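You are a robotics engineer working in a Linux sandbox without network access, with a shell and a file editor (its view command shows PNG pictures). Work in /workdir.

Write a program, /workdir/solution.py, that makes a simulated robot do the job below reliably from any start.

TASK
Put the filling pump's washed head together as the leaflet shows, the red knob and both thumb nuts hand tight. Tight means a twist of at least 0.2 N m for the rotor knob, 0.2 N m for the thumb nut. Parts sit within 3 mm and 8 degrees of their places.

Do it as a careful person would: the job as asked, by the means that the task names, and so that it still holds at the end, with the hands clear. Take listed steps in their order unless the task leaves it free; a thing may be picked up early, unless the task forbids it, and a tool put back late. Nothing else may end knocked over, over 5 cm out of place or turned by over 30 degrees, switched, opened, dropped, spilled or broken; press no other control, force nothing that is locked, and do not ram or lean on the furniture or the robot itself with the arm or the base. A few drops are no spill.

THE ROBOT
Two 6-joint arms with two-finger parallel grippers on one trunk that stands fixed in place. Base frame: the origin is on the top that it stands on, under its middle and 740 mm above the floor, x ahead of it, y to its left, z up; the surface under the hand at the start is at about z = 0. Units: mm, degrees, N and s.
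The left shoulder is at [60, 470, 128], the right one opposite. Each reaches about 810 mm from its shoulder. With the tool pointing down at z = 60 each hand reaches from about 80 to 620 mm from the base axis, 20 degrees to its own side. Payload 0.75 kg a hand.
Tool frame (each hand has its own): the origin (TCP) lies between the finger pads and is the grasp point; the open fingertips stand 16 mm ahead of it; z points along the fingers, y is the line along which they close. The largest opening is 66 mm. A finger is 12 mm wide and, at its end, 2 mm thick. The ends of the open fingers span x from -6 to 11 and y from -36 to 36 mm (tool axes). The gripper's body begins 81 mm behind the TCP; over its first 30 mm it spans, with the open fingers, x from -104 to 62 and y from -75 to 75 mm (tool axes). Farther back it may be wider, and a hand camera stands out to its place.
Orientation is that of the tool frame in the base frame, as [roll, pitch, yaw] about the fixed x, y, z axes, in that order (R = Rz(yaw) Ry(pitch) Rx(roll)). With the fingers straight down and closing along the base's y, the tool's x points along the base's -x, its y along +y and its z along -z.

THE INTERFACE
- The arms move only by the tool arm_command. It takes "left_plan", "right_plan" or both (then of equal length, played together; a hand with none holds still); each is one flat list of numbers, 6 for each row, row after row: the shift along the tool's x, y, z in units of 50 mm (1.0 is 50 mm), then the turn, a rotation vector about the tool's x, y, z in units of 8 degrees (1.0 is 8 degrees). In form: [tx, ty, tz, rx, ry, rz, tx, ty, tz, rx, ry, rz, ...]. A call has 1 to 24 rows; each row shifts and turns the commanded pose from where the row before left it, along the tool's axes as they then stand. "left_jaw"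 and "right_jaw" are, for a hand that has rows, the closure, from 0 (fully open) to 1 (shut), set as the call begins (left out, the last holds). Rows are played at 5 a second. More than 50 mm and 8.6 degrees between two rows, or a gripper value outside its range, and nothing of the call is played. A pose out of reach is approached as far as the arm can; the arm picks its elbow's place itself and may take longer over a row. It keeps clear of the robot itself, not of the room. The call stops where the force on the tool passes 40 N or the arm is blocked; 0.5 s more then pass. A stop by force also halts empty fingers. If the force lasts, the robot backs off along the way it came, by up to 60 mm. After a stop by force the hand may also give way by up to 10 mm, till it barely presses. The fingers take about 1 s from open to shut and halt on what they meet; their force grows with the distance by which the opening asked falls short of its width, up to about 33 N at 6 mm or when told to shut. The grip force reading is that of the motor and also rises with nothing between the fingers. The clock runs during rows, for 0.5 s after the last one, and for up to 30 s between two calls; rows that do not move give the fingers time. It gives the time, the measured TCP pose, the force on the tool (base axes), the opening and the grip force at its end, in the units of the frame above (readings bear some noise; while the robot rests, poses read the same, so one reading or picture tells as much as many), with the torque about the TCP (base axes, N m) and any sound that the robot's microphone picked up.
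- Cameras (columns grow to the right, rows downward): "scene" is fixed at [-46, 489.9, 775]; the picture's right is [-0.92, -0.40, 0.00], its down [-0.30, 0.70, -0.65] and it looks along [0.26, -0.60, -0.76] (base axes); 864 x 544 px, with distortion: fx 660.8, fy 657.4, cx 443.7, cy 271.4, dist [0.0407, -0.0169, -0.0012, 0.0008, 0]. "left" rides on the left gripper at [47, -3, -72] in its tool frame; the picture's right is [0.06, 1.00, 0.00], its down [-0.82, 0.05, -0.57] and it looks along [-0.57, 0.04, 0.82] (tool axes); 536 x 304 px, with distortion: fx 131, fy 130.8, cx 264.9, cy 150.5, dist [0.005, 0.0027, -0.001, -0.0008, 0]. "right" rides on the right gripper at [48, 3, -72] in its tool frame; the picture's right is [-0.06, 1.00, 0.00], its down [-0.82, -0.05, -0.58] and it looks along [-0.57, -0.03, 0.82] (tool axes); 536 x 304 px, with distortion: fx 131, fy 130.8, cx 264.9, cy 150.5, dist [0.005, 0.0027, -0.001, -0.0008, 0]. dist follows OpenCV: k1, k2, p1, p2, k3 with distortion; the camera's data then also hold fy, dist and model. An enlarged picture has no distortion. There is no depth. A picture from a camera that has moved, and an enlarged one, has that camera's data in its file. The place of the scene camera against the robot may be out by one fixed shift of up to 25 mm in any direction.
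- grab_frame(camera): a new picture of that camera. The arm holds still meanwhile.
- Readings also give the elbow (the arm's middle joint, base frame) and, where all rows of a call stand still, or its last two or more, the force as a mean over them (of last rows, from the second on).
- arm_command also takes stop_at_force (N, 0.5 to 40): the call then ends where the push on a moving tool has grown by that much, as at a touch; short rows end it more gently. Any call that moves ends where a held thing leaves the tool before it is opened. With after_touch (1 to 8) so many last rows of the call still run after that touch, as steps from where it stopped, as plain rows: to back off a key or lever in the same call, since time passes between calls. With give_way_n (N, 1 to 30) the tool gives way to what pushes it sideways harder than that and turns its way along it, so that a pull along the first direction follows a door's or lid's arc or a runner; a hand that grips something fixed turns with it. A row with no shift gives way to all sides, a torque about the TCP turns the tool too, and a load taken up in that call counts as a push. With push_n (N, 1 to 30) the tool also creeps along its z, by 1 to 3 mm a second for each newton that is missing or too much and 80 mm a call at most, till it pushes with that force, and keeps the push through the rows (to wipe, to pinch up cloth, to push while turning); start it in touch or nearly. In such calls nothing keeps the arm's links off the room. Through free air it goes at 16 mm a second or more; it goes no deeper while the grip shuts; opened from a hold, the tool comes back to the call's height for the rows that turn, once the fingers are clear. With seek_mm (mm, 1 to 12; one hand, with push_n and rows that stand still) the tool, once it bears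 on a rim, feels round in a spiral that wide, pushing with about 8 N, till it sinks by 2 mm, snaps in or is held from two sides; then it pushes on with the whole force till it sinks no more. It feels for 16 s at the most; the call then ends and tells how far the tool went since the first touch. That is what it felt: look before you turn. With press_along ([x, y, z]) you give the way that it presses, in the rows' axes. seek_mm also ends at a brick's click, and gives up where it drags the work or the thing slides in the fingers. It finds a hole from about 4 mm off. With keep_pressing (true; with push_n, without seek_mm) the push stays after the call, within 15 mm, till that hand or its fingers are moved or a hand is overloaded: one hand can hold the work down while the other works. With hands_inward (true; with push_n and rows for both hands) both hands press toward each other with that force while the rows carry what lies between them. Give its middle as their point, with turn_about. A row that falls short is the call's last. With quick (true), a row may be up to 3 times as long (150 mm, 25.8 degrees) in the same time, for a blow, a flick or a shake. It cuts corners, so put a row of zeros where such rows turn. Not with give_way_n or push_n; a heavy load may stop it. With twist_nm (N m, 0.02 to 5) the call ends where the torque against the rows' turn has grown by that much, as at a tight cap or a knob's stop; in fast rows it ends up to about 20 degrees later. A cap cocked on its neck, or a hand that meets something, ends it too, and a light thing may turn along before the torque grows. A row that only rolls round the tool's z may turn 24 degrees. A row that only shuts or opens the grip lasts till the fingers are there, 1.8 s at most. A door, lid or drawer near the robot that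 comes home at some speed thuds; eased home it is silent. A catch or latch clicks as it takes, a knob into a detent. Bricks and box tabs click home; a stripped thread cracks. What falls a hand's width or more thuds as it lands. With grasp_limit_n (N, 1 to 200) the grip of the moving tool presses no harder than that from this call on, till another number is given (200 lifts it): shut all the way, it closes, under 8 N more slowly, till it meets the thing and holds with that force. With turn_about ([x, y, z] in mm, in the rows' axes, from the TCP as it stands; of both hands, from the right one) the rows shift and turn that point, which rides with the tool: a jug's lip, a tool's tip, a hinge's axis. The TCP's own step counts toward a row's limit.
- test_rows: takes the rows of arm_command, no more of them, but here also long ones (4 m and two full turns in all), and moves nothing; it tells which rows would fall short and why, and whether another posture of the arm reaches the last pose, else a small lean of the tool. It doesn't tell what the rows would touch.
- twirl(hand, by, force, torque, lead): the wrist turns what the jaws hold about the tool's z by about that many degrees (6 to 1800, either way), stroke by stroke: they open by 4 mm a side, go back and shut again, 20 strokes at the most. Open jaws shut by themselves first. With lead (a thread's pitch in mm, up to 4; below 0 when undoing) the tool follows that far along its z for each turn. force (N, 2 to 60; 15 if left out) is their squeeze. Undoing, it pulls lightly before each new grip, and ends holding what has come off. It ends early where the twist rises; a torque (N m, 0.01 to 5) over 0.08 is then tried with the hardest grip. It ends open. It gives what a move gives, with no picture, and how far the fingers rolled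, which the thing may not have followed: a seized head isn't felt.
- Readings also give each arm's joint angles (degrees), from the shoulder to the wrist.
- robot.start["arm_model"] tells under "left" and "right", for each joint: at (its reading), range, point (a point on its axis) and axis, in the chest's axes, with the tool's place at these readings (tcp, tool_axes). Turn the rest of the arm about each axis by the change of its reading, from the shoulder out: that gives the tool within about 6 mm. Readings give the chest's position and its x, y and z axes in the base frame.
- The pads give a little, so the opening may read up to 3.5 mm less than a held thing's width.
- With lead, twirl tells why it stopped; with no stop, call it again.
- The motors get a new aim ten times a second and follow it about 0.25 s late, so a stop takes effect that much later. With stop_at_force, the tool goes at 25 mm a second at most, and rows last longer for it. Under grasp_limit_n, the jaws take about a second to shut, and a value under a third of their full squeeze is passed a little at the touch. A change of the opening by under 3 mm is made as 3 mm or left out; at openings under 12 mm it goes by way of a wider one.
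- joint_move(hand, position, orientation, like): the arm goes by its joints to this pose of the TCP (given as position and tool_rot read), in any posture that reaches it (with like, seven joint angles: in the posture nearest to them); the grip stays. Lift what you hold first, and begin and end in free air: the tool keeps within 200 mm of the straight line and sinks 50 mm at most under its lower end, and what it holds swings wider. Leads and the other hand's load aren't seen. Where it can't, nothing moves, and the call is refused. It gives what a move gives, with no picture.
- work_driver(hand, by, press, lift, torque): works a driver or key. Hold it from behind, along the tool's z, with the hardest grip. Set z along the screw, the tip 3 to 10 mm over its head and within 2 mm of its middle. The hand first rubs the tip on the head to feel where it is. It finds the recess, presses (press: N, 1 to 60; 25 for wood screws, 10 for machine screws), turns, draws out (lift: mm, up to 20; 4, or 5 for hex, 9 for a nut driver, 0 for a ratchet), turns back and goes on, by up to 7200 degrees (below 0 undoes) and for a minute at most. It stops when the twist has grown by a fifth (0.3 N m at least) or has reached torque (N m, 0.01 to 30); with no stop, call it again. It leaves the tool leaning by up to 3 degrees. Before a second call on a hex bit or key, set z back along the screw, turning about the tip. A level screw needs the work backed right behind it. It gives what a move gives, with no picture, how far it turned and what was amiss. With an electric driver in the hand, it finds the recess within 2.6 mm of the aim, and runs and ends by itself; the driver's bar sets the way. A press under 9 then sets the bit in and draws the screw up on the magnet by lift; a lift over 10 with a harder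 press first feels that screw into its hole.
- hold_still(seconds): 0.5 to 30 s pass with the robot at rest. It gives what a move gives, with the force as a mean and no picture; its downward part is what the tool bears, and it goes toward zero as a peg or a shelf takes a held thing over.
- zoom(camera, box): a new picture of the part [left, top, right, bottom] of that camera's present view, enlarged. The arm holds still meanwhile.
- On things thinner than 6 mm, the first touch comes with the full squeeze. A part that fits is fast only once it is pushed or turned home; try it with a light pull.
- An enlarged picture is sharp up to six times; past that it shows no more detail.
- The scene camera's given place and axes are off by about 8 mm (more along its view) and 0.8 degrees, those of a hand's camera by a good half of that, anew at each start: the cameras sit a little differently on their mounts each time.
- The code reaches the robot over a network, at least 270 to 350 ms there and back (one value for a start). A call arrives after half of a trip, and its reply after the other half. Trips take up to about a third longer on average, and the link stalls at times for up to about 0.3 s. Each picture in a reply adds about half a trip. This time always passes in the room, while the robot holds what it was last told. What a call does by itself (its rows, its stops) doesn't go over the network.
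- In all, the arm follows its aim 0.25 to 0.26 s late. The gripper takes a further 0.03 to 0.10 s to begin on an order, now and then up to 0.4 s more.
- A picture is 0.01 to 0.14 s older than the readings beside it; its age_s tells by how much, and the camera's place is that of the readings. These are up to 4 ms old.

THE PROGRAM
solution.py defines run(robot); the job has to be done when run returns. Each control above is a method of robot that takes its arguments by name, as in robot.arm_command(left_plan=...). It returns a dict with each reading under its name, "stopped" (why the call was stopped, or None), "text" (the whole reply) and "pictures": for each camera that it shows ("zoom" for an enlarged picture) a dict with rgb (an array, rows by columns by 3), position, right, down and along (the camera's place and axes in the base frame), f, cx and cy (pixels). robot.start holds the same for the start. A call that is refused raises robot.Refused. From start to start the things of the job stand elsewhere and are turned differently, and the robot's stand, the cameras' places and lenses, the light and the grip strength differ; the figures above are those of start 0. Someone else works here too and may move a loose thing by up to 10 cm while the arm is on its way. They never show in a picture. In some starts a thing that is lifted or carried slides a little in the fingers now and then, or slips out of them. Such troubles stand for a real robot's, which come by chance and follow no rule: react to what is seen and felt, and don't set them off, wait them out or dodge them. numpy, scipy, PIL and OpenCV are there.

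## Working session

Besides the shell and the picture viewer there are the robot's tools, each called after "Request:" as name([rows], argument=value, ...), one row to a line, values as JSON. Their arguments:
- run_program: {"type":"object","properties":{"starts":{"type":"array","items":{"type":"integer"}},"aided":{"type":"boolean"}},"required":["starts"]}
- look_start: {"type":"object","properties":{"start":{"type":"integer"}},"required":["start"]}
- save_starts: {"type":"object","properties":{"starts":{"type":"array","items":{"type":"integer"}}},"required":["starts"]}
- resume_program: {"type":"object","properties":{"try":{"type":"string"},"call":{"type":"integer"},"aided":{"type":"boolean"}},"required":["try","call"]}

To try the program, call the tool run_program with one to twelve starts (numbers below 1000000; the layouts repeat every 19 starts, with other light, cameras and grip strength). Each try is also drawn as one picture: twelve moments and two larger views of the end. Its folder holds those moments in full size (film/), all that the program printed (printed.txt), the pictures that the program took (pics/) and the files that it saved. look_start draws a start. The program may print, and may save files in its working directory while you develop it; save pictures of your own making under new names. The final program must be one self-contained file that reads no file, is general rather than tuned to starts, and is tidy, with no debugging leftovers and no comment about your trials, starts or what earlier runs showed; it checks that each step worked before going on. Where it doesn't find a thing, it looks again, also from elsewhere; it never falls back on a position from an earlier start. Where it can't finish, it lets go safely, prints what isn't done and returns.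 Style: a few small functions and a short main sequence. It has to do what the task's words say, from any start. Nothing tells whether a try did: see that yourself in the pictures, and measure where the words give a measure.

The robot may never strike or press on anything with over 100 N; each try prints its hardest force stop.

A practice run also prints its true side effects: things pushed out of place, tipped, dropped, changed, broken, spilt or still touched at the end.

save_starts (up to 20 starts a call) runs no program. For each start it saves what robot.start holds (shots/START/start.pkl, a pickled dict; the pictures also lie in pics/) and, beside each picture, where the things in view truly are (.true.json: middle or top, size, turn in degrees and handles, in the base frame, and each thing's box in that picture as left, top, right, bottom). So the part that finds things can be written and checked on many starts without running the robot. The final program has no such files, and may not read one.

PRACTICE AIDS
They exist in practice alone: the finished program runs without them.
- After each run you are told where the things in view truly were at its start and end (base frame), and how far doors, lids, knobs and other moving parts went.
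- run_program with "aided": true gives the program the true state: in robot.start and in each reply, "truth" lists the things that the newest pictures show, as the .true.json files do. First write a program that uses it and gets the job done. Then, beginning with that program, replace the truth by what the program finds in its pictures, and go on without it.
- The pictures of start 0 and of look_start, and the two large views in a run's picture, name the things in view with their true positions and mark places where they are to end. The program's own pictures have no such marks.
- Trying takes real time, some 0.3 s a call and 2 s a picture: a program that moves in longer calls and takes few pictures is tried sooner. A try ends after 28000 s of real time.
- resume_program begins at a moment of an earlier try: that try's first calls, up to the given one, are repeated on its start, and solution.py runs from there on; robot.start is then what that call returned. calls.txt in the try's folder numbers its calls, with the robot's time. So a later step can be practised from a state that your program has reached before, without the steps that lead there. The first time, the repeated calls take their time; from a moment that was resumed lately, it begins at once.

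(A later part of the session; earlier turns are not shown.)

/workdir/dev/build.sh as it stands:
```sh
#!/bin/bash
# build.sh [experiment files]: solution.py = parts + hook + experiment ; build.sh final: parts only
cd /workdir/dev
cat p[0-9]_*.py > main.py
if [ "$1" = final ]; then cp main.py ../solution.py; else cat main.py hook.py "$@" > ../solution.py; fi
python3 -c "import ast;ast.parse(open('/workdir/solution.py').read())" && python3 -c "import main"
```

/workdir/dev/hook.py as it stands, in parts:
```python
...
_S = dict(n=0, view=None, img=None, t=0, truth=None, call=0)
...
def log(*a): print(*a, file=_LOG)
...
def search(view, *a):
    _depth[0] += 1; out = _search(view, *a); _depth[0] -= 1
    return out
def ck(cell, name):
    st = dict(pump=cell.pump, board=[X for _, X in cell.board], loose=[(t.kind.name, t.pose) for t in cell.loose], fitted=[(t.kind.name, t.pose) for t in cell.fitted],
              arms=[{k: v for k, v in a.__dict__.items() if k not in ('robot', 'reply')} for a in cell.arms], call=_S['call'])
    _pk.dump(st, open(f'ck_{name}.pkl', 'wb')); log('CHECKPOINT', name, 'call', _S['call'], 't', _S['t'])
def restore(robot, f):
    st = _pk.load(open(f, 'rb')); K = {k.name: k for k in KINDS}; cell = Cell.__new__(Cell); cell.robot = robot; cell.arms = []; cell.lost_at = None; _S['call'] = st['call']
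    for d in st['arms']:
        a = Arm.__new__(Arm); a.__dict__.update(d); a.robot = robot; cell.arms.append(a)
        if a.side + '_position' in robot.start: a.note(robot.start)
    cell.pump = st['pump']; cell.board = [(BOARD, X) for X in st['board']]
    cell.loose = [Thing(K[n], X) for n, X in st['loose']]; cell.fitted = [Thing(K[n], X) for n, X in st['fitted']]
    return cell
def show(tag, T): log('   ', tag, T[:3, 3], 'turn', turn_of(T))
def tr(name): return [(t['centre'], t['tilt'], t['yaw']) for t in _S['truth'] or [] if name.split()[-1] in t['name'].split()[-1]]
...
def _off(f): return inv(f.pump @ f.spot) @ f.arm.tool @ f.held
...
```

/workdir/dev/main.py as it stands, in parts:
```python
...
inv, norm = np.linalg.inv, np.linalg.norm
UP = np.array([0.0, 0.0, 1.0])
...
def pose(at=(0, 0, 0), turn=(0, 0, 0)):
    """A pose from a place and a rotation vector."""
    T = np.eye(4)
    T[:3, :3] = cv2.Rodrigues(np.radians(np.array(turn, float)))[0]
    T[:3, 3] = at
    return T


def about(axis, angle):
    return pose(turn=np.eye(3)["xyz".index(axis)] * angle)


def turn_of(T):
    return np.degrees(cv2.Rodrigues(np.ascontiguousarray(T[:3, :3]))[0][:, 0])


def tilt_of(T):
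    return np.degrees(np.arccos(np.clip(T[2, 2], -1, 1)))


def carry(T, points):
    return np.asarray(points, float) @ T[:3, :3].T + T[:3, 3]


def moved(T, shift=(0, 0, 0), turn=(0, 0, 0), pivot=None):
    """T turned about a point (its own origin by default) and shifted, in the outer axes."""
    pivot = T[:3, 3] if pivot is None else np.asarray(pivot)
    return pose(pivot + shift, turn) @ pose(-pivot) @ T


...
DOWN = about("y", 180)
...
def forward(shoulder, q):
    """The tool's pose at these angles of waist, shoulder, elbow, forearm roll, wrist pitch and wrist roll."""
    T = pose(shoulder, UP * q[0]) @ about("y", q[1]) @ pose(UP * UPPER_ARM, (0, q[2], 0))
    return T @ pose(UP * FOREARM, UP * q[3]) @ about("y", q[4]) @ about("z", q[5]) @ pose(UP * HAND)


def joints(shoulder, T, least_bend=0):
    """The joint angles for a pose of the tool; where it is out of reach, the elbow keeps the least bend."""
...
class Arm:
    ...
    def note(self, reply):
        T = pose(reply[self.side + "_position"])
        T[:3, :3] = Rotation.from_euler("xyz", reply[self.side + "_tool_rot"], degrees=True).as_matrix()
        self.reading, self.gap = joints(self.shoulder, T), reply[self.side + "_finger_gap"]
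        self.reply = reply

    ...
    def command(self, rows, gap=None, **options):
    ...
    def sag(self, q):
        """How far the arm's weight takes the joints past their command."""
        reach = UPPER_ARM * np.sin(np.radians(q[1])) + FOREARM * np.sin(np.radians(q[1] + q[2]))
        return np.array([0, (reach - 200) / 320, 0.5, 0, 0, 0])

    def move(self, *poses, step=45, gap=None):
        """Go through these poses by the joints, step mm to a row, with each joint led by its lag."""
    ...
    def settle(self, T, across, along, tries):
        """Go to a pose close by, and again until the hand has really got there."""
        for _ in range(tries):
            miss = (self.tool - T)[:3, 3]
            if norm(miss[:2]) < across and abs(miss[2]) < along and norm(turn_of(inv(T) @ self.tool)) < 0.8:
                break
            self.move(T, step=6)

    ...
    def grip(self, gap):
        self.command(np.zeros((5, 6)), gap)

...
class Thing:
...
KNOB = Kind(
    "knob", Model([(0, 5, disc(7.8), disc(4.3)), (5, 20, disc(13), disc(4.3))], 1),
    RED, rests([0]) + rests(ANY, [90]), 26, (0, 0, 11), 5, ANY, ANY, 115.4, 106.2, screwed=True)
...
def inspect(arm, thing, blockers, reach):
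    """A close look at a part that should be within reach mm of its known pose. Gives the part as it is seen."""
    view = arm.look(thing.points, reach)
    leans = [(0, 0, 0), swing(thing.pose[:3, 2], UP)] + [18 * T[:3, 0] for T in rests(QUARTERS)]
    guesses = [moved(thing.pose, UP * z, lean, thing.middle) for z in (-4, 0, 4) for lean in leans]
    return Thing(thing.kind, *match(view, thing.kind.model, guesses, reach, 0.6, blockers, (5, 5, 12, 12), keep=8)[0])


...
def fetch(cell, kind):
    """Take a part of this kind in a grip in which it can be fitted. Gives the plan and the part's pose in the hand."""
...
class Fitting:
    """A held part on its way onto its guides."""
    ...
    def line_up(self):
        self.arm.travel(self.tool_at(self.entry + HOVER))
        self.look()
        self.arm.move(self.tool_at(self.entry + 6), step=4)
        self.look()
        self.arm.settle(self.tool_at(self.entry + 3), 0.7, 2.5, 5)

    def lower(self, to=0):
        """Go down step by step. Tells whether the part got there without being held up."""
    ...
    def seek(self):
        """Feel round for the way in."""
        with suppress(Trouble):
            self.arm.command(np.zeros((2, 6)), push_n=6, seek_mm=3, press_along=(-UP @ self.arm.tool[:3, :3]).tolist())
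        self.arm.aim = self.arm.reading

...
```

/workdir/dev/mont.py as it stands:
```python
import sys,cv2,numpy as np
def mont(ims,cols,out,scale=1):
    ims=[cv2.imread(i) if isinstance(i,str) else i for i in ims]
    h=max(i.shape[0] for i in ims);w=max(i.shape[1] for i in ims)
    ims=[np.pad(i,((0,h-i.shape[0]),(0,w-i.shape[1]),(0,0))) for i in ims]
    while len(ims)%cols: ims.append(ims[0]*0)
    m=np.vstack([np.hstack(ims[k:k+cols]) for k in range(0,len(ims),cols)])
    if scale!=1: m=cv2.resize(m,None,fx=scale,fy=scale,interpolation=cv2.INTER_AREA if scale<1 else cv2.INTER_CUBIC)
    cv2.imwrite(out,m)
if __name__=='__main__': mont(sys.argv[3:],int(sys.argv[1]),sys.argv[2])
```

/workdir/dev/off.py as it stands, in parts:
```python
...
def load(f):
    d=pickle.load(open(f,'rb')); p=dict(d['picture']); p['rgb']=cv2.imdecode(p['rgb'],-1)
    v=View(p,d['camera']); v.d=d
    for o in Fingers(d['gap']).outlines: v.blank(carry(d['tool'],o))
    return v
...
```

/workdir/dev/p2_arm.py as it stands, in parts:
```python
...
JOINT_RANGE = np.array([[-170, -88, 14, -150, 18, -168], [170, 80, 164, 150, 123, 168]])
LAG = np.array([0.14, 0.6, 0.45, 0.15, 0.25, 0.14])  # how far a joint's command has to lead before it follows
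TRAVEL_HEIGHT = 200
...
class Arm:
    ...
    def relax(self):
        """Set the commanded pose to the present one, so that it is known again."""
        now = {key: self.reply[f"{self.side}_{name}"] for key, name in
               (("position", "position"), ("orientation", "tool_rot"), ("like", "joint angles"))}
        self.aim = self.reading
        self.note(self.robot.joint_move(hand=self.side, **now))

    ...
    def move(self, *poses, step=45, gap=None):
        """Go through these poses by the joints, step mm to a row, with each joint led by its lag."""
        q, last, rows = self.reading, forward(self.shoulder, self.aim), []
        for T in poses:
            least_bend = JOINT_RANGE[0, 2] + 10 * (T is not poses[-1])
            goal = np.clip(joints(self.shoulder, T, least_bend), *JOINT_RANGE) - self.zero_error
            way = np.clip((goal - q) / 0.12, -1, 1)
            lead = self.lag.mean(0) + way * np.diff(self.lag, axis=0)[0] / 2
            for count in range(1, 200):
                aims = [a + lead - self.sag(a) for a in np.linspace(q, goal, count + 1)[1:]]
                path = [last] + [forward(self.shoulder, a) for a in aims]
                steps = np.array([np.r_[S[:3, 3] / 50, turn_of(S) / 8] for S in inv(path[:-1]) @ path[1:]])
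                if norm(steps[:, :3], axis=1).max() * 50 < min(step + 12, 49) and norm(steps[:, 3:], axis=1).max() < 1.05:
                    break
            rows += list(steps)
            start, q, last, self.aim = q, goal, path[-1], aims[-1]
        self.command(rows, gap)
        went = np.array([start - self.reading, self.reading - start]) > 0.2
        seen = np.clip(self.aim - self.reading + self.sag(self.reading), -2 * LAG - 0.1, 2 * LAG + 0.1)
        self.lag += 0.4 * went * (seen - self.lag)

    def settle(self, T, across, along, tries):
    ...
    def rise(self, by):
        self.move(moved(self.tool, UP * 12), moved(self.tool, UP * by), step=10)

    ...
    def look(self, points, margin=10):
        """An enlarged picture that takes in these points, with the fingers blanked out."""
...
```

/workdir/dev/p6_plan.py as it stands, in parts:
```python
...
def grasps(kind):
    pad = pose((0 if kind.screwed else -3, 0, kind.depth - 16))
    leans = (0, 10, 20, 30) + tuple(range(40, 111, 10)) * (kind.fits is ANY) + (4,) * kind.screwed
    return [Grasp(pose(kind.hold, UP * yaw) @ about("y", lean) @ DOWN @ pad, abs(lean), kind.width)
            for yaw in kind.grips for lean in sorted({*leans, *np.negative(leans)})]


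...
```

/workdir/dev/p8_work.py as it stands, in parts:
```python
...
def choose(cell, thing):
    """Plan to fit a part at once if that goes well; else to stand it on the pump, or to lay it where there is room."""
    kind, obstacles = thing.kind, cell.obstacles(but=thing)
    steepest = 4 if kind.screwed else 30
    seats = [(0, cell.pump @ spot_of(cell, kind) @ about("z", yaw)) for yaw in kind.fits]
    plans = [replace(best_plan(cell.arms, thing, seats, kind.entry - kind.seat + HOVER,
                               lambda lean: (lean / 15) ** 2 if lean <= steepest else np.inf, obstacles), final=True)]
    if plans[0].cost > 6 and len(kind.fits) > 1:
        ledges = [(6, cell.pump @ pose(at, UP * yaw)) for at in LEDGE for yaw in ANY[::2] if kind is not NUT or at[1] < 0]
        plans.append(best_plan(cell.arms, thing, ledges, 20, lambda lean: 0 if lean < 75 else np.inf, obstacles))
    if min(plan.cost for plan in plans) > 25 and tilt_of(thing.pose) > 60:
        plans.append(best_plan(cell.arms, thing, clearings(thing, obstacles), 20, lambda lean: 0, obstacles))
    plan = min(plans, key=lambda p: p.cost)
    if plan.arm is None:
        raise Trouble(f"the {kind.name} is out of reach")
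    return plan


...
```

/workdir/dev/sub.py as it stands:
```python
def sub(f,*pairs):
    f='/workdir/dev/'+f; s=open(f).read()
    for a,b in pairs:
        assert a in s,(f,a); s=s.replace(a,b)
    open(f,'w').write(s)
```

```bash
cd /workdir/dev; cat > /tmp/a.py <<'E'
import sys; sys.path.insert(0,'/workdir/dev')
from off import *
import re
rows=[]
for f in glob.glob('/workdir/runs/013_start*/log.txt'):
    for l in open(f):
        m=re.search(r'joint hand=(\w+) position=(\[.*?\]) orientation=(\[.*?\]) like=(\[.*?\])',l)
        if m:
            s=1 if m[1]=='left' else -1; T=pose(eval(m[2])); T[:3,:3]=Rotation.from_euler('xyz',eval(m[3]),degrees=True).as_matrix()
            q=joints(np.array([60,470*s,128]),T); j=np.delete(eval(m[4]),2)
            with np.printoptions(precision=2): print(m[1],q,j,q-j*[-s,1,1,1,1,1], q+j)
E
python3 /tmp/a.py | head -24; python3 -c "
import pickle;d=pickle.load(open('/workdir/shots/0/start.pkl','rb'));print(d['arm_model']['left']);p=d['pictures']['left'];print({k:v for k,v in p.items() if k!='rgb'})"
```

```text
right [ -0.03  -7.89  79.71   0.   108.88   0.18] [  0.  -19.1  90.9   0.  108.9   0.1] [ -0.03  11.21 -11.19   0.    -0.02   0.08] [ -0.03 -26.99 170.61   0.   217.78   0.28]
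left [-19.58   7.11  75.32   0.05  98.33 -19.67] [19.6 -4.1 86.5 -0.1 98.4 19.6] [  0.02  11.21 -11.18   0.15  -0.07 -39.27] [  0.02   3.01 161.82  -0.05 196.73  -0.07]
left [ -69.43   47.98   40.95   -8.67   85.67 -135.77] [ 69.4  36.8  52.2   8.7  85.7 135.8] [  -0.03   11.18  -11.25  -17.37   -0.03 -271.57] [ -0.03  84.78  93.15   0.03 171.37   0.03]
left [-72.09  49.16  40.16  -3.67  80.19  11.75] [ 72.1  38.   51.3   3.7  80.2 -11.8] [  0.01  11.16 -11.14  -7.37  -0.01  23.55] [  0.01  87.16  91.46   0.03 160.39  -0.05]
right [60.99 35.42 63.61  9.31 90.69 60.94] [61.  24.2 74.8  9.3 90.7 60.9] [ -0.01  11.22 -11.19   0.01  -0.01   0.04] [121.99  59.62 138.41  18.61 181.39 121.84]
left [-71.06  40.81  55.86  -4.42  73.05  13.64] [ 71.1  29.6  67.    4.4  73.1 -13.7] [  0.04  11.21 -11.14  -8.82  -0.05  27.34] [  0.04  70.41 122.86  -0.02 146.15  -0.06]
right [ 15.27  -8.21 104.56   0.73  87.23  20.99] [ 15.2 -19.4 115.7   0.8  87.3  20.9] [  0.07  11.19 -11.14  -0.07  -0.07   0.09] [ 30.47 -27.61 220.26   1.53 174.53  41.89]
left [-95.79  48.96  60.37  66.48  66.01 -99.85] [ 95.8  37.8  71.5 -66.4  66.1  99.8] [   0.01   11.16  -11.13  132.88   -0.09 -199.65] [  0.01  86.76 131.87   0.08 132.11  -0.05]
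right [  74.5    25.87   78.97   -8.58   75.1  -101.76] [  74.5   14.6   90.2   -8.6   75.1 -101.8] [  0.    11.27 -11.23   0.02  -0.     0.04] [ 149.     40.47  169.17  -17.18  150.2  -203.56]
left [-74.66  46.67  42.88   4.61  83.4  143.33] [  74.6   35.4   54.2   -4.6   83.4 -143.4] [ -0.06  11.27 -11.32   9.21   0.   286.73] [ -0.06  82.07  97.08   0.01 166.8   -0.07]
right [ 61.74  40.1   28.94   0.01 111.99  61.44] [ 61.7  28.8  40.3   0.1 111.9  61.5] [  0.04  11.3  -11.36  -0.09   0.09  -0.06] [123.44  68.9   69.24   0.11 223.89 122.94]
left [-37.59   5.94  76.55   0.09  98.21 -37.48] [37.6 -5.2 87.7 -0.1 98.3 37.5] [  0.01  11.14 -11.15   0.19  -0.09 -74.98] [  0.01   0.74 164.25  -0.01 196.51   0.02]
right [ 16.1   -8.58 104.51  -0.6   84.17  18.37] [ 16.1 -19.8 115.7  -0.6  84.2  18.3] [  0.    11.22 -11.19  -0.    -0.03   0.07] [ 32.2  -28.38 220.21  -1.2  168.37  36.67]
left [-43.88  20.24  95.88  -1.34  62.25 159.24] [  43.9    9.   107.1    1.3   62.3 -159.3] [  0.02  11.24 -11.22  -2.64  -0.05 318.54] [  0.02  29.24 202.98  -0.04 124.55  -0.06]
left [ -66.36   43.35   50.2   -15.94   76.73 -118.5 ] [ 66.3  32.1  61.4  16.   76.7 118.4] [  -0.06   11.25  -11.2   -31.94    0.03 -236.9 ] [ -0.06  75.45 111.6    0.06 153.43  -0.1 ]
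left [-72.26  50.38  37.22  -2.52  83.25  23.23] [ 72.3  39.2  48.4   2.5  83.3 -23.3] [  0.04  11.18 -11.18  -5.02  -0.05  46.53] [  0.04  89.58  85.62  -0.02 166.55  -0.07]
right [ 16.    -8.45 104.81  -0.54  84.25  18.25] [ 16.  -19.6 116.   -0.6  84.3  18.3] [ -0.    11.15 -11.19   0.06  -0.05  -0.05] [ 32.   -28.05 220.81  -1.14 168.55  36.55]
left [-53.98  28.85 100.09 -80.8   62.53 120.82] [  54.    17.6  111.4   80.9   62.5 -120.9] [   0.02   11.25  -11.31 -161.7     0.03  241.72] [  0.02  46.45 211.49   0.1  125.03  -0.08]
right [61.57 34.55 65.68  8.69 84.81 65.99] [61.6 23.4 76.8  8.7 84.9 65.9] [ -0.03  11.15 -11.12  -0.01  -0.09   0.09] [123.17  57.95 142.48  17.39 169.71 131.89]
left [-55.69  56.01  46.75 -50.35  66.35 -94.13] [55.7 44.8 58.  50.4 66.4 94. ] [   0.01   11.21  -11.25 -100.75   -0.05 -188.13] [  0.01 100.81 104.75   0.05 132.75  -0.13]
right [ 70.13  39.62  55.    -2.23  92.86 -13.66] [ 70.1  28.4  66.2  -2.3  92.9 -13.7] [  0.03  11.22 -11.2    0.07  -0.04   0.04] [140.23  68.02 121.2   -4.53 185.76 -27.36]
right [ 76.18  27.18  74.59 -12.58  77.45  84.52] [ 76.2  16.   85.8 -12.5  77.5  84.5] [ -0.02  11.18 -11.21  -0.08  -0.05   0.02] [152.38  43.18 160.39 -25.08 154.95 169.02]
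left [ -69.52   44.73   45.29   -7.28   81.83 -140.55] [ 69.5  33.5  56.6   7.3  81.8 140.5] [  -0.02   11.23  -11.31  -14.58    0.03 -281.05] [ -0.02  78.23 101.89   0.02 163.63  -0.05]
{'at': [37.61, -5.21, 0.0, 87.68, -0.07, 98.32, 37.45], 'range': [[-175.0, 175.0], [-104.0, 70.0], [0.0, 0.0], [2.0, 178.0], [-175.0, 175.0], [-105.0, 126.0], [-175.0, 175.0]], 'point': [[60.0, 470.0, -48.0], [60.0, 470.0, 0.0], [60.0, 470.0, 0.0], [85.4, 450.4, 304.2], [242.5, 329.4, 330.4], [321.0, 268.9, 343.5], [319.9, 269.9, 238.8]], 'axis': [[0.0, 0.0, -1.0], [0.6103, 0.7921, 0.0], [0.0, 0.0, 0.0], [0.6103, 0.7921, 0.0], [-0.7853, 0.6051, -0.131], [0.6102, 0.7922, 0.0012], [0.0102, -0.0094, 0.9999]], 'slides': [False, False, False, False, False, False, False], 'tcp': [319.0, 270.8, 143.8], 'tool_axes': [[-1.0, 0.0018, 0.0094], [0.0019, 1.0, 0.0093], [-0.0094, 0.0094, -0.9999]]}
{'position': array([272.9, 267.1, 343.3]), 'right': array([-0.0577,  0.9983,  0.0102]), 'down': array([0.8214, 0.0417, 0.5687]), 'along': array([ 0.5673,  0.0412, -0.8225]), 'f': 131.0, 'cx': 264.9, 'cy': 150.5, 'fy': 130.8, 'dist': array([ 0.005 ,  0.0027, -0.001 , -0.0008,  0.    ]), 'model': 'radial', 'age_s': 0.05}
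```

```bash
cd /workdir/dev; cat > e9.py <<'E'
def raw(arm, aim, rest=0):
    S = inv(forward(arm.shoulder, arm.aim)) @ forward(arm.shoulder, aim); arm.aim = aim
    arm.command([np.r_[S[:3, 3] / 50, turn_of(S) / 8]] + [np.zeros(6)] * rest)
def experiment(robot):
    cell = restore(robot, '/workdir/runs/013_start0/ck_6.pkl')
    arm = cell.arms[1]
    arm.move(moved(arm.tool, UP * 15), step=6)
    q0 = arm.reading.copy(); base = q0 - arm.sag(q0)
    sc = np.array([.25, 1.2, -1, .5, .7, .5])
    for k in list(np.arange(0, 1.3, .2)) + list(np.arange(1, -1.3, -.2)) + list(np.arange(-1, 1.3, .2)):
        raw(arm, base + sc * k); a = arm.reading - q0
        arm.note(robot.hold_still(seconds=1.0))
        with np.printoptions(precision=2): log('R', sc * k, a, arm.reading - q0 - a)
E
./build.sh e9.py
```

```text
(no output)
```

Request:
resume_program(try="013_start0", call=298)

```text
start 0: the program ran to its end; ended at 680 s after 63 calls; force stops 0; side effects: none; picture: runs/016_start0/film.png
truly, at the start (base frame, mm): filling pump middle [224.0, -56.0, 62.0], turned -94.0 degrees; pump rotor middle [340.0, 197.0, 24.0], turned 84.0 degrees; pump roller middle [100.0, 205.0, 8.0], turned 92.0 degrees; pump roller middle [211.0, 192.0, 16.0], turned -113.0 degrees; pump roller middle [102.0, 125.0, 8.0], turned 98.0 degrees; pump roller middle [135.0, 90.0, 16.0], turned -170.0 degrees; rotor disc middle [332.0, 88.0, 10.0], turned 81.0 degrees; tube track middle [305.0, -282.0, 29.0], turned 176.0 degrees; pump cover middle [118.0, -265.0, 18.0], turned 144.0 degrees; rotor knob middle [211.0, 123.0, 16.0], turned -180.0 degrees; thumb nut middle [208.0, 269.0, 8.0], turned 119.0 degrees; thumb nut middle [265.0, 132.0, 13.0], turned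 81.0 degrees; rotor parts board middle [225.0, 165.0, 8.0], turned -90.0 degrees; filling pump leaflet middle [521.0, -120.0, 133.0], turned -92.0 degrees; teal t-shirt middle [493.0, 378.0, 44.0], its own corners (two of the hem, then the upper outer ends) [[587.0, 386.0, 4.0], [482.0, 359.0, 2.0], [573.0, 507.0, 12.0], [562.0, 318.0, 1.0]], the middle of its top edge [383.0, 410.0, 5.0], 12% lying open; track parts board middle [235.0, -265.0, 3.0], turned -90.0 degrees
truly, at the end (base frame, mm): filling pump middle [224.0, -56.0, 62.0], turned -94.0 degrees; pump rotor middle [224.0, -56.0, 84.0], turned -94.0 degrees; pump roller middle [226.0, -38.0, 86.0], turned 64.0 degrees; pump roller middle [206.0, -55.0, 86.0], turned -93.0 degrees; pump roller middle [172.0, 3.0, 72.0], turned -57.0 degrees; pump roller middle [242.0, -57.0, 86.0], turned -116.0 degrees; rotor disc middle [224.0, -55.0, 101.0], turned -4.0 degrees; tube track middle [305.0, -282.0, 29.0], turned 176.0 degrees; pump cover middle [118.0, -265.0, 18.0], turned 144.0 degrees; rotor knob middle [211.0, 123.0, 16.0], turned -180.0 degrees; thumb nut middle [208.0, 269.0, 8.0], turned 118.0 degrees; thumb nut middle [265.0, 132.0, 13.0], turned 81.0 degrees; track parts board middle [235.0, -265.0, 3.0], turned -90.0 degrees; green t-shirt middle [482.0, -494.0, 46.0], its own corners (two of the hem, then the upper outer ends) [[383.0, -451.0, 2.0], [415.0, -469.0, 1.0], [385.0, -533.0, 30.0], [385.0, -519.0, 4.0]], the middle of its top edge [540.0, -515.0, 79.0], 12% lying open; rotor parts board middle [225.0, 165.0, 8.0], turned -90.0 degrees; filling pump leaflet middle [521.0, -120.0, 133.0], turned -92.0 degrees
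```

```bash
cd /workdir; grep -E "^R|real|Trace|Error" runs/016_start0/log.txt | cut -c1-220
```

```text
R [ 0.  0. -0.  0.  0.  0.] [-0.    0.03 -0.09  0.    0.06 -0.01] [ 0.03 -0.04  0.04 -0.07 -0.07  0.04]
R [ 0.05  0.24 -0.2   0.1   0.14  0.1 ] [ 0.03 -0.01 -0.05 -0.07 -0.02  0.03] [-0.02 -0.02  0.02  0.08 -0.06 -0.03]
R [ 0.1   0.48 -0.4   0.2   0.28  0.2 ] [-0.    0.05 -0.48 -0.06  0.34 -0.05] [-0.02 -0.02  0.02  0.08 -0.06 -0.03]
R [ 0.15  0.72 -0.6   0.3   0.42  0.3 ] [-0.02  0.04 -0.47  0.02  0.29 -0.07] [-0.    0.09 -0.13  0.06  0.12 -0.01]
R [ 0.2   0.96 -0.8   0.4   0.56  0.4 ] [ 0.03  0.09 -0.51  0.43  0.34  0.04] [ 0.01  0.01  0.05 -0.   -0.05  0.02]
R [ 0.25  1.2  -1.    0.5   0.7   0.5 ] [ 0.07  0.59 -0.67  0.52  0.71  0.5 ] [ 0.04 -0.03  0.04 -0.07 -0.08  0.05]
R [ 0.3   1.44 -1.2   0.6   0.84  0.6 ] [ 0.16  0.95 -1.18  0.43  0.93  0.58] [ 0.01  0.04 -0.06 -0.    0.03  0.  ]
R [ 0.25  1.2  -1.    0.5   0.7   0.5 ] [ 0.18  1.02 -1.29  0.43  0.96  0.59] [ 0.01  0.01 -0.04 -0.    0.03  0.01]
R [ 0.2   0.96 -0.8   0.4   0.56  0.4 ] [ 0.18  1.06 -1.37  0.43  1.01  0.59] [0. 0. 0. 0. 0. 0.]
R [ 0.15  0.72 -0.6   0.3   0.42  0.3 ] [ 0.17  0.98 -0.85  0.53  0.73  0.13] [-0.01 -0.04  0.09  0.   -0.05 -0.  ]
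R [ 0.1   0.48 -0.4   0.2   0.28  0.2 ] [ 0.17  0.97 -0.6   0.33  0.4   0.17] [-0.01 -0.01 -0.    0.    0.01 -0.01]
R [ 0.05  0.24 -0.2   0.1   0.14  0.1 ] [ 0.15  0.96 -0.63  0.33  0.43  0.15] [ 0.01 -0.08  0.1  -0.06 -0.09  0.02]
R [ 0.  0. -0.  0.  0.  0.] [ 0.13  0.91 -0.62  0.19  0.46  0.14] [ 0.01 -0.08  0.08 -0.06 -0.07  0.02]
R [-0.05 -0.24  0.2  -0.1  -0.14 -0.1 ] [ 0.2   0.8  -0.53  0.04  0.47  0.22] [-0.05 -0.14  0.1   0.08 -0.04 -0.06]
R [-0.1  -0.48  0.4  -0.2  -0.28 -0.2 ] [ 0.12  0.66 -0.28  0.02 -0.01  0.16] [-0.02 -0.04  0.02  0.    0.02 -0.02]
R [-0.15 -0.72  0.6  -0.3  -0.42 -0.3 ] [ 0.06  0.69 -0.39  0.02  0.07  0.09] [-0.06 -0.12  0.13 -0.06 -0.09 -0.05]
R [-0.2  -0.96  0.8  -0.4  -0.56 -0.4 ] [-0.01  0.08  0.42 -0.11 -0.42 -0.33] [-0.04 -0.09  0.14  0.08 -0.12 -0.04]
R [-0.25 -1.2   1.   -0.5  -0.7  -0.5 ] [-0.24  0.01  0.45 -0.07 -0.42 -0.67] [ 0.01 -0.08  0.05 -0.06 -0.05  0.02]
R [-0.3  -1.44  1.2  -0.6  -0.84 -0.6 ] [-0.27 -0.31  0.65 -0.11 -0.53 -0.7 ] [ 0.01 -0.08  0.07 -0.06 -0.07  0.02]
R [-0.25 -1.2   1.   -0.5  -0.7  -0.5 ] [-0.24 -0.39  0.96 -0.18 -0.83 -0.64] [-0.01 -0.03 -0.    0.    0.03 -0.01]
R [-0.2  -0.96  0.8  -0.4  -0.56 -0.4 ] [-0.26 -0.46  0.98 -0.18 -0.78 -0.66] [ 0.01 -0.03 -0.02 -0.06 -0.03  0.01]
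R [-0.15 -0.72  0.6  -0.3  -0.42 -0.3 ] [-0.26 -0.49  0.94 -0.21 -0.8  -0.27] [-0.02 -0.04 -0.01  0.    0.04 -0.02]
R [-0.1  -0.48  0.4  -0.2  -0.28 -0.2 ] [-0.24 -0.51  0.34 -0.14 -0.23 -0.24] [ 0.03 -0.04  0.02 -0.07 -0.05  0.03]
R [-0.05 -0.24  0.2  -0.1  -0.14 -0.1 ] [-0.19 -0.54  0.32 -0.2  -0.27 -0.29] [-0.01  0.02 -0.11  0.    0.09 -0.03]
R [-0. -0.  0. -0. -0. -0.] [-0.18 -0.54  0.17 -0.21 -0.11 -0.2 ] [ 0.01  0.03 -0.08  0.01  0.03 -0.09]
R [ 0.05  0.24 -0.2   0.1   0.14  0.1 ] [-0.01 -0.47 -0.01 -0.15 -0.04 -0.05] [ 0.01 -0.01  0.05  0.01 -0.05 -0.09]
R [ 0.1   0.48 -0.4   0.2   0.28  0.2 ] [-0.03  0.01 -0.41  0.29  0.42 -0.1 ] [ 0.01  0.04 -0.06 -0.    0.03  0.  ]
R [ 0.15  0.72 -0.6   0.3   0.42  0.3 ] [-0.02  0.11 -0.58  0.29  0.49 -0.1 ] [ 0.01  0.01  0.05 -0.   -0.05  0.02]
R [ 0.2   0.96 -0.8   0.4   0.56  0.4 ] [ 0.02  0.11 -0.51  0.3   0.42  0.44] [ 0.01  0.03 -0.04 -0.    0.01  0.01]
R [ 0.25  1.2  -1.    0.5   0.7   0.5 ] [ 0.09  0.35 -0.62  0.28  0.45  0.52] [ 0.03  0.28 -0.16 -0.05  0.3   0.04]
R [ 0.3   1.44 -1.2   0.6   0.84  0.6 ] [ 0.26  0.81 -0.84  0.29  0.71  0.61] [ 0.02  0.05 -0.1  -0.    0.06  0.01]
real 97 cpu 1
```

```bash
cd /workdir; cat > /tmp/a.py <<'E'
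import sys; sys.path.insert(0,'/workdir/dev')
from off import *
import re
L=open('/workdir/runs/016_start0/log.txt').read().split('\n')
d=pickle.load(open('/workdir/runs/013_start0/ck_6.pkl','rb'))['arms'][1]; q=d['reading']; sh=d['shoulder']
T=forward(sh,q); J=[]
for j in range(6):
    P=forward(sh,q+np.eye(6)[j]*.01); J.append(np.r_[(P-T)[:3,3]/1000/np.radians(.01), turn_of(P@inv(T))/.01])
J=np.array(J); print(q)
for i,l in enumerate(L):
    if l.startswith('R'):
        c,a,b=[np.array(x.split(),float) for x in re.findall(r'\[(.*?)\]',l)]
        print(L[i-1]) if i<5 else 0
        m=re.search(r'F (\[.*?\]) M (\[.*?\])',L[i-2]); w=np.r_[eval(m[1]),eval(m[2])]
        with np.printoptions(precision=2): print(c-a, -J@w)
E
python3 /tmp/a.py
```

```text
[ -69.5   44.9   45.6   -7.2   81.8 -140.5]
  #301 589.5 hold_ seconds=1.0 | [303.4, -401.4, 201.6] F [-1.7, -0.4, -1.1] M [0.04, -0.13, -0.01] g 22.8 0.0  
[ 0.   -0.03  0.09  0.   -0.06  0.01] [ 0.37 -1.17 -2.44  0.1  -1.65  0.03]
[ 0.02  0.25 -0.15  0.17  0.16  0.07] [-0.06 -0.96 -1.65 -0.08 -1.1  -0.01]
[ 0.1   0.43  0.08  0.26 -0.06  0.25] [ 0.79 -1.9  -4.48  0.1  -3.08 -0.  ]
[ 0.17  0.68 -0.13  0.28  0.13  0.37] [ 0.5  -0.22 -1.6   0.19 -1.44  0.04]
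[ 0.17  0.87 -0.29 -0.03  0.22  0.36] [ 0.2   0.32 -0.86  0.14 -1.09  0.05]
[ 0.18  0.61 -0.33 -0.02 -0.01  0.  ] [ 0.62 -2.02 -4.58 -0.05 -3.12 -0.02]
[ 0.14  0.49 -0.02  0.17 -0.09  0.02] [ 0.78 -1.57 -3.68  0.05 -2.65 -0.  ]
[ 0.07  0.18  0.29  0.07 -0.26 -0.09] [ 0.97 -1.   -3.32  0.19 -2.46  0.01]
[ 0.02 -0.1   0.57 -0.03 -0.45 -0.19] [ 0.15 -0.86 -1.85 -0.03 -1.11  0.02]
[-0.02 -0.26  0.25 -0.23 -0.31  0.17] [-0.67  1.4   3.64  0.05  2.54  0.01]
[-0.07 -0.49  0.2  -0.13 -0.12  0.03] [-0.74  1.13  3.58 -0.22  2.66 -0.01]
[-0.1  -0.72  0.43 -0.23 -0.29 -0.05] [-0.11 -0.47  0.32 -0.11  0.65  0.02]
[-0.13 -0.91  0.62 -0.19 -0.46 -0.14] [-0.57 -0.87  0.82 -0.31  1.2  -0.02]
[-0.25 -1.04  0.73 -0.14 -0.61 -0.32] [-0.31 -2.35 -1.57 -0.32 -0.09 -0.03]
[-0.22 -1.14  0.68 -0.22 -0.27 -0.36] [-0.58  1.2   5.08 -0.07  4.03 -0.01]
[-0.21 -1.41  0.99 -0.32 -0.49 -0.39] [-0.33 -0.51  2.07 -0.12  2.33 -0.05]
[-0.19 -1.04  0.38 -0.29 -0.14 -0.07] [-1.08  1.7   5.27 -0.24  3.95 -0.07]
[-0.01 -1.21  0.55 -0.43 -0.28  0.17] [-0.43 -0.51  2.5  -0.15  2.67 -0.  ]
[-0.03 -1.13  0.55 -0.49 -0.31  0.1 ] [-0.03  0.91  4.47  0.1   3.63 -0.03]
[-0.01 -0.81  0.04 -0.32  0.13  0.14] [-0.52  1.18  5.03 -0.05  3.98 -0.03]
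[ 0.06 -0.5  -0.18 -0.22  0.22  0.26] [ 0.17  0.22  3.04  0.06  2.59 -0.02]
[ 0.11 -0.23 -0.34 -0.09  0.38 -0.03] [ 0.02 -0.66  0.07  0.09  0.52  0.01]
[ 0.14  0.03  0.06 -0.06 -0.05  0.04] [ 0.7  -1.68 -3.43  0.17 -2.21  0.03]
[ 0.14  0.3  -0.12  0.1   0.13  0.19] [ 0.63 -1.55 -2.64  0.15 -1.64  0.03]
[ 0.18  0.54 -0.17  0.21  0.11  0.2 ] [ 0.5  -2.25 -4.66  0.01 -3.07  0.04]
[ 0.06  0.71 -0.19  0.25  0.18  0.15] [ 0.25 -0.27 -1.79  0.1  -1.6   0.03]
[ 0.13  0.47  0.01 -0.09 -0.14  0.3 ] [ 0.31 -2.37 -4.71 -0.08 -3.1  -0.01]
[ 0.17  0.61 -0.02  0.01 -0.07  0.4 ] [ 0.11  1.17  0.38 -0.01 -0.44 -0.02]
[ 0.18  0.85 -0.29  0.1   0.14 -0.04] [ 0.53 -1.18 -3.    0.02 -2.14  0.01]
[ 0.16  0.85 -0.38  0.22  0.25 -0.02] [ 0.89 -0.87 -2.81  0.19 -2.1   0.04]
[ 0.04  0.63 -0.36  0.31  0.13 -0.01] [ 0.69 -1.61 -4.23  0.04 -3.13  0.03]
```

```bash
cd /workdir/dev
python3 - <<'E'
from sub import sub
sub('p2_arm.py',('''        went = np.array([start - self.reading, self.reading - start]) > 0.2
        seen = np.clip(self.aim - self.reading + self.sag(self.reading), -2 * LAG - 0.1, 2 * LAG + 0.1)
        self.lag += 0.4 * went * (seen - self.lag)
''','''        if step < 10:
            learnt = self.lag + np.array([1 - way, 1 + way]) * np.clip(goal - self.reading, -LAG, LAG) / 4
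            self.lag = np.clip(learnt, [-2 * LAG, -0.3 * LAG], [0.3 * LAG, 2 * LAG])
'''),("start, q, last, self.aim = q, goal, path[-1], aims[-1]","q, last, self.aim = goal, path[-1], aims[-1]"),
("LAG = np.array([0.14, 0.6, 0.45, 0.15, 0.25, 0.14])","LAG = np.array([0.12, 0.65, 0.4, 0.2, 0.22, 0.15])"))
E
cat > e8.py <<'E'
def tw(arm, **k):
    r = arm.robot.twirl(hand=arm.side, **k); arm.note(r); arm.aim = arm.reading
    return r
def see(f, tag):
    f.look(); log(tag, 'truth', tr(f.kind.name), f.arm.reading); show('off', _off(f))
def experiment(robot):
    cell = restore(robot, '/workdir/runs/013_start0/ck_6.pkl'); _S['joints'] = 1
    for a in cell.arms: a.lag = np.array([-LAG, LAG])
    plan, held = fetch(cell, KNOB)
    f = Fitting(cell, KNOB, plan, held); arm = f.arm
    f.line_up(); f.lower(); see(f, 'lowered')
    f.seek(); see(f, 'sought')
    for i in range(3):
        if arm.reading[5] > 100: break
        with suppress(Trouble): arm.command([[0, 0, 0, 0, 0, 2]] * 3, push_n=4, twist_nm=0.15)
        see(f, 'turned')
    arm.relax()
    ck(cell, 'k'); _pk.dump((f.held, f.spot, f.pump), open('f.pkl', 'wb'))
    for by in (360, 720):
        r = tw(arm, by=by, force=15, torque=0.3, lead=1.25)
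        seen = inspect(arm, Thing(KNOB, arm.tool @ f.held), [], 8)
        log('truth', tr('knob'), arm.reading); show('off', _off(f)); show('seen', inv(f.pump @ f.spot) @ seen.pose)
    arm.rise(40)
E
./build.sh e8.py
```

```text
(no output)
```

Request:
resume_program(try="013_start0", call=298, aided=true)

```text
start 0: the program ran to its end; ended at 703 s after 32 calls; force stops 0; side effects: none; picture: runs/017_start0/film.png
truly, at the start (base frame, mm): filling pump middle [224.0, -56.0, 62.0], turned -94.0 degrees; pump rotor middle [340.0, 197.0, 24.0], turned 84.0 degrees; pump roller middle [100.0, 205.0, 8.0], turned 92.0 degrees; pump roller middle [211.0, 192.0, 16.0], turned -113.0 degrees; pump roller middle [102.0, 125.0, 8.0], turned 98.0 degrees; pump roller middle [135.0, 90.0, 16.0], turned -170.0 degrees; rotor disc middle [332.0, 88.0, 10.0], turned 81.0 degrees; tube track middle [305.0, -282.0, 29.0], turned 176.0 degrees; pump cover middle [118.0, -265.0, 18.0], turned 144.0 degrees; rotor knob middle [211.0, 123.0, 16.0], turned -180.0 degrees; thumb nut middle [208.0, 269.0, 8.0], turned 119.0 degrees; thumb nut middle [265.0, 132.0, 13.0], turned 81.0 degrees; rotor parts board middle [225.0, 165.0, 8.0], turned -90.0 degrees; filling pump leaflet middle [521.0, -120.0, 133.0], turned -92.0 degrees; teal t-shirt middle [493.0, 378.0, 44.0], its own corners (two of the hem, then the upper outer ends) [[587.0, 386.0, 4.0], [482.0, 359.0, 2.0], [573.0, 507.0, 12.0], [562.0, 318.0, 1.0]], the middle of its top edge [383.0, 410.0, 5.0], 12% lying open; track parts board middle [235.0, -265.0, 3.0], turned -90.0 degrees
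truly, at the end (base frame, mm):
```

```bash
cd /workdir; sed -n '/held \[/,$p' runs/017_start0/log.txt | cut -c1-330
```

```text
    held [ 0.6 -0.  -0.2] turn [-0.1  0.8 -0.2]
  #309 605.3  L=9 | [228.5, -52.1, 162.4] F [1.6, -1.8, 4.2] M [0.28, -0.06, 0.02] g 24.9 32.9  
  #310 606.4  L=1 | [227.9, -52.2, 147.3] F [5.4, -17.9, 4.2] M [0.3, -0.02, -0.02] g 24.9 33.6  
       miss [ 0.25  0.29 -0.66 -0.1   0.63  0.23] lead [-0.36 -0.94  1.03  0.02 -0.78 -0.35] lag [-0.17 -0.8  -0.4  -0.17 -0.26] [0.09 0.49 0.57 0.19 0.22] xyz [1.9 0.8 0.6]
    v3 KNOB 0.72 at [224.4 -56.  137.3] tilt 2.2 yaw 10.7
    v3 Group 0.52 at [222.5 -57.1  92.9] tilt 0.5 yaw -94.0
    held [-0.1  0.2 22.9] 5.1 pump [ 0.3  0.4 -0.4] [ 0.4 -0.2  0.2]
  #312 608.4  L=1 | [225.7, -51.2, 138.4] F [7.1, -20.7, 2.5] M [0.22, -0.08, -0.01] g 24.9 33.3  
       miss [ 0.1   0.1   0.27 -0.11 -0.05  0.07] lead [-0.27 -0.89  0.3  -0.06 -0.2  -0.26] lag [-0.22 -0.85 -0.4  -0.11 -0.23] [0.09 0.49 0.43 0.19 0.22] xyz [ 0.4  0.8 -2.5]
    v4 KNOB 0.70 at [221.6 -54.7 129.7] tilt 2.4 yaw 11.2
    v4 Group 0.56 at [222.6 -57.1  93.3] tilt 0.8 yaw -93.9
    held [ 0.3  0.7 21.9] 4.1 pump [0.6 0.8 0.1] [ 0.6 -0.4  0.4]
  #314 610.2  L=1 | [225.5, -52.4, 139.8] F [-6.0, 17.1, -4.2] M [-0.2, -0.18, 0.07] g 24.9 32.7  
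       miss [ 0.03 -0.23 -0.05 -0.04  0.17  0.  ] lead [ 0.06  0.72 -0.35 -0.07  0.05  0.27] lag [-0.22 -0.85 -0.37 -0.09 -0.23] [0.08 0.61 0.43 0.19 0.13] xyz [-0.   0.5  2.5]
    lined [ 0.2  0.3 14.7] turn [-0.1  0.   0. ]
  #315 611.3  L=1 | [225.9, -52.5, 135.4] F [-2.9, 8.9, -0.6] M [-0.06, 0.07, -0.02] g 24.9 32.9  
       miss [ 0.08  0.24 -0.37 -0.09  0.42 -0.05] lead [-0.19  0.37  0.8   0.19 -0.65  0.09] lag [-0.24 -0.85 -0.37 -0.08 -0.34] [0.06 0.49 0.62 0.22 0.13] xyz [ 0.4  0.4 -0.4]
  #316 612.4  L=1 | [226.3, -52.8, 132.3] F [6.6, -21.2, 5.5] M [0.34, 0.13, 0.01] g 24.9 33.3  
       miss [ 0.03 -0.08  0.06  0.15 -0.12  0.07] lead [-0.22 -0.76  0.56  0.03 -0.22  0.13] lag [-0.24 -0.8  -0.37 -0.09 -0.28] [0.06 0.49 0.59 0.15 0.13] xyz [0.8 0.  0.5]
  #317 613.5  L=1 | [226.3, -52.8, 132.3] F [4.6, -12.5, 12.2] M [0.43, -0.17, 0.03] g 24.9 33.5  
       miss [ 0.03 -0.15 -0.59  0.14  0.5   0.05] lead [-0.16  0.2   1.18 -0.23 -0.78 -0.11] lag [-0.24 -0.78 -0.37 -0.16 -0.39] [0.05 0.54 0.79 0.15 0.13] xyz [0.8 0.  4.5]
    lowered False [ 0.9 -0.3  7.2] turn [-0.2 -0.2 -0. ]
    v5 KNOB 0.66 at [223.  -56.8 123.6] tilt 2.6 yaw 11.1
    v5 Group 0.57 at [222.8 -57.2  93.2] tilt 0.9 yaw -93.8
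    held [ 0.5  0.8 21.9] 6.8 pump [0.9 1.1 0. ] [ 0.7 -0.5  0.4]
lowered truth [([224.0, -56.0, 123.0], 0, -167.0)] [-72.2  50.5  37.7  -0.3  88.3   7.4]
    off [0.9 0.5 7.4] turn [ 2.2 -1.6 -0.1]
  #319 631.3  L=2 push_n=6 seek_mm=3 | [226.4, -52.7, 131.7] F [1.3, -10.2, 15.2] M [0.34, 0.02, 0.01] g 24.9 32.2  the left tool went since the first touch: [0.0, 0.2, -0.8]
    SOUGHT [ 1.  -0.7  6.9] turn [ 0.2 -1.5 -0.9]
    v6 KNOB 0.68 at [222.9 -56.5 124.2] tilt 2.6 yaw 10.3
    v6 Group 0.59 at [222.6 -57.2  93.5] tilt 1.0 yaw -93.7
    held [ 1.2  0.8 20.7] 8.4 pump [1.  1.  0.2] [ 0.8 -0.6  0.5]
sought truth [([224.0, -56.0, 123.0], 0, -167.0)] [-72.1  48.6  41.3  -0.7  84.8   8.5]
    off [1.  0.6 7.8] turn [ 2.2 -1.6 -0.9]
  #321 633.7  L=3 push_n=4 twist_nm=0.15 | [228.0, -52.4, 130.6] F [-1.5, 0.1, 5.8] M [0.26, 0.35, 0.09] g 24.9 32.8  
    v7 KNOB 0.74 at [223.7 -56.7 123.4] tilt 4.1 yaw -36.5
    v7 Group 0.57 at [222.6 -57.5  91.8] tilt 0.8 yaw -94.5
    held [ 0.6 -0.4 20.1] 9.7 pump [ 1.   0.9 -1.4] [ 0.6 -0.4 -0.2]
turned truth [([224.0, -56.0, 123.0], 0, 148.0)] [-71.8  48.9  41.   -1.   85.1  56.1]
    off [2.  0.8 8.7] turn [  3.9  -1.4 -47. ]
  #323 636.4  L=3 push_n=4 twist_nm=0.15 | [231.7, -53.6, 129.6] F [-1.5, 4.4, 2.8] M [-0.24, 0.13, 0.12] g 23.7 32.4  
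    v8 KNOB 0.70 at [223.1 -57.4 122.5] tilt 1.6 yaw -84.3
    v8 Group 0.54 at [223.1 -57.3  93.3] tilt 0.6 yaw -94.2
    held [-4.6 -1.4 20.2] 7.1 pump [0.8 1.  0.1] [ 0.4 -0.4  0. ]
turned truth [([224.0, -56.0, 123.0], 0, 114.0)] [-71.5  49.1  40.9  -0.8  84.5 104. ]
    off [ 0.4 -0.3  6.2] turn [  1.5  -0.6 -95.1]
  #325 638.1 joint hand=left position=[231.7, -53.6, 129.6] orientation=[174.4, -0.4, 4.6] like=[71.5, 38.0, 0.0, 51.8, 0.9, 84.6, -104.0] | [231.7, -53.6, 129.6] F [-0.1, 0.6, 7.5] M [0.39, 0.1, -0.02] g 23.7 32.7  
CHECKPOINT k call 325 t 638.1
  #326 694.1 twirl hand=left by=360 force=15 torque=0.3 lead=1.25 | [228.2, -50.5, 155.0] F [-3.3, 11.3, -5.4] M [-0.28, -0.06, 0.02] g 66.0 0.0 STOP stopped: the force on the tool changed by as much as was asked; the commanded pose is now the measured one / fingers rolled: 52.0 / strokes: 3
    v9 KNOB 0.25 at [222.2 -57.7 136.7] tilt 2.9 yaw -80.3
truth [([224.0, -56.0, 123.0], 0, 114.0)] [-71.8  50.5  33.5  -0.7  92.7  99.4]
    off [-2.5  4.1 31.7] turn [  2.7   1.8 -91.2]
    seen [-0.4 -0.2 20.4] turn [  3.4   1.1 -91.1]
  #328 700.4 twirl hand=left by=720 force=15 torque=0.3 lead=1.25 | [228.8, -50.3, 157.6] F [3.4, -9.0, 3.8] M [0.2, 0.17, 0.03] g 0.0 19.1 STOP fingers rolled: 0.0 / strokes: 0 / stopped: the jaws are shut, and hold nothing
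    v10 KNOB 0.42 at [224.9 -56.6 143.3] tilt 5.4 yaw -80.3
truth [([224.0, -56.0, 123.0], 0, 114.0)] [-71.8  50.5  33.   -0.6  93.   99.4]
    off [-1.7  3.8 34. ] turn [  2.8   1.5 -91.1]
    seen [ 2.2  0.9 27. ] turn [  4.2   5.1 -91. ]
  #330 702.7  L=3 | [228.4, -50.2, 209.8] F [-3.5, 10.3, -3.3] M [-0.12, -0.15, 0.04] g 0.0 19.5  
real 207 cpu 3
```

```bash
cd /workdir; python3 dev/mont.py 3 /tmp/m.png runs/017_start0/v00[4-9].jpg; tail -12 runs/017_start0/calls.txt
```

```text
319 631.3 s arm_command
320 631.7 s zoom
321 633.7 s arm_command
322 634.1 s zoom
323 636.4 s arm_command
324 636.7 s zoom
325 638.1 s joint_move
326 694.1 s twirl
327 694.5 s zoom
328 700.4 s twirl
329 700.8 s zoom
330 702.7 s arm_command
```

View /tmp/m.png

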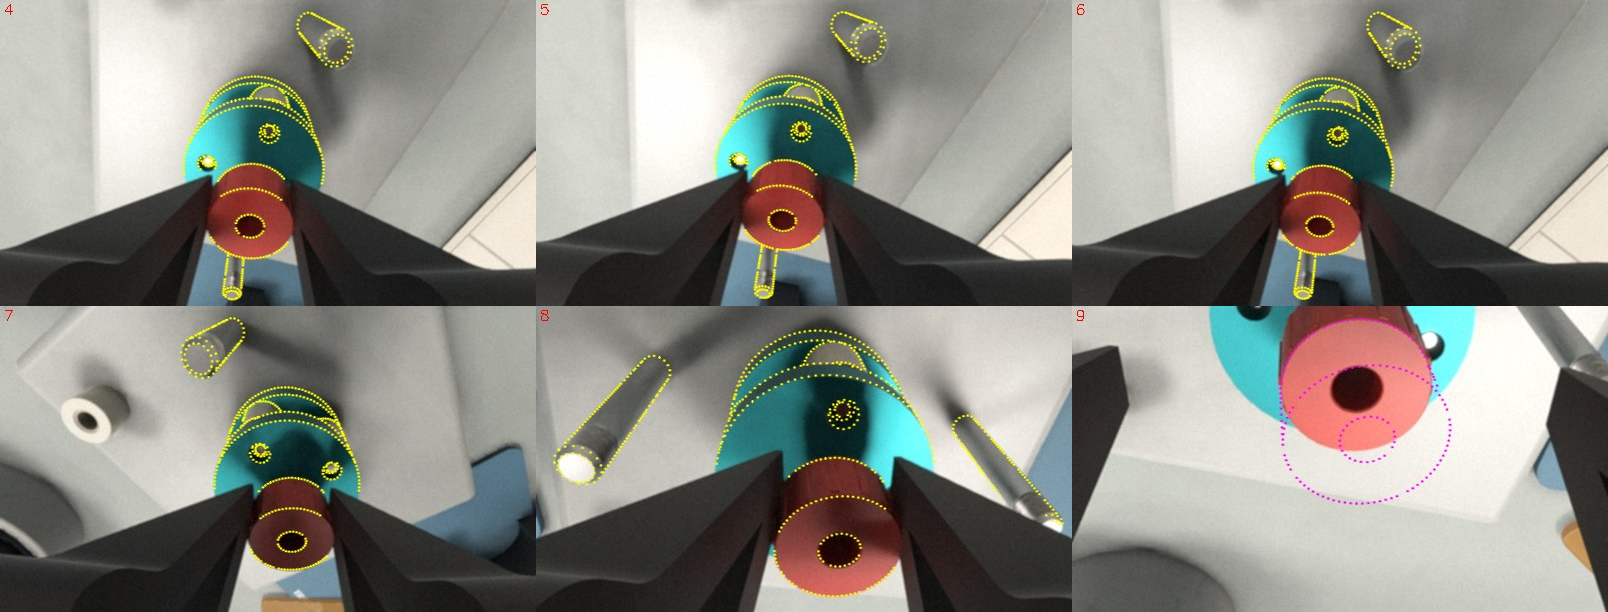

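```bash
cd /workdir/dev; python3 - <<'E'
from sub import sub
sub('p6_plan.py',(" + (4,) * kind.screwed",""))
sub('p8_work.py',("steepest = 4 if","steepest = 0 if"))
E
cat > e8.py <<'E'
def tw(arm, **k):
    r = arm.robot.twirl(hand=arm.side, **k); arm.note(r); arm.aim = arm.reading
    return r
def see(f, tag):
    arm = f.arm
    seen = inspect(arm, Thing(f.kind, f.pump @ f.spot @ pose(UP * f.h)), [], 8)
    X = inv(arm.tool) @ seen.pose; f.h = (seen.pose - f.pump @ f.spot)[2, 3]
    log(tag, 'truth', tr(f.kind.name), arm.reading, 'in hand', carry(X, f.kind.hold), round(180 - tilt_of(X), 1), 'h', round(f.h, 1)); return seen
def rolled(arm, T, q5):
    return T @ about('z', q5 - joints(arm.shoulder, T)[5])
def experiment(robot):
    cell = restore(robot, '/workdir/runs/013_start0/ck_6.pkl'); _S['joints'] = 1
    for a in cell.arms: a.lag = np.array([-LAG, LAG])
    plan, held = fetch(cell, KNOB)
    f = Fitting(cell, KNOB, plan, held); arm = f.arm
    f.line_up(); f.lower(); f.h = f.height; see(f, 'lowered')
    if f.h > 8.2: f.seek(); see(f, 'sought')
    arm.relax(); arm.grip(36); seen = see(f, 'open')
    ck(cell, 'k'); _pk.dump((f.held, f.spot, f.pump), open('f.pkl', 'wb'))
    for limit in (10, 30):
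        T = pose(carry(seen.pose, (0, 0, 6 + 16))) @ DOWN
        arm.move(rolled(arm, T, -120)); arm.settle(rolled(arm, T, -120), .7, 1.5, 4); see(f, 'back')
        arm.command(np.zeros((6, 6)), 0, grasp_limit_n=limit); see(f, 'shut')
        for i in range(4):
            with suppress(Trouble): arm.command([[0, 0, 0, 0, 0, 2.5]] * 3)
            see(f, 'turned')
        arm.grip(36); seen = see(f, 'open')
    T = pose(carry(seen.pose, (0, 0, 6 + 16))) @ DOWN
    arm.move(rolled(arm, T, -60)); arm.settle(rolled(arm, T, -60), .7, 1.5, 4); see(f, 'back')
    r = tw(arm, by=360, force=15, torque=0.3, lead=1.25); see(f, 'twirled')
    arm.rise(40)
E
./build.sh e8.py
```

```text
(no output)
```

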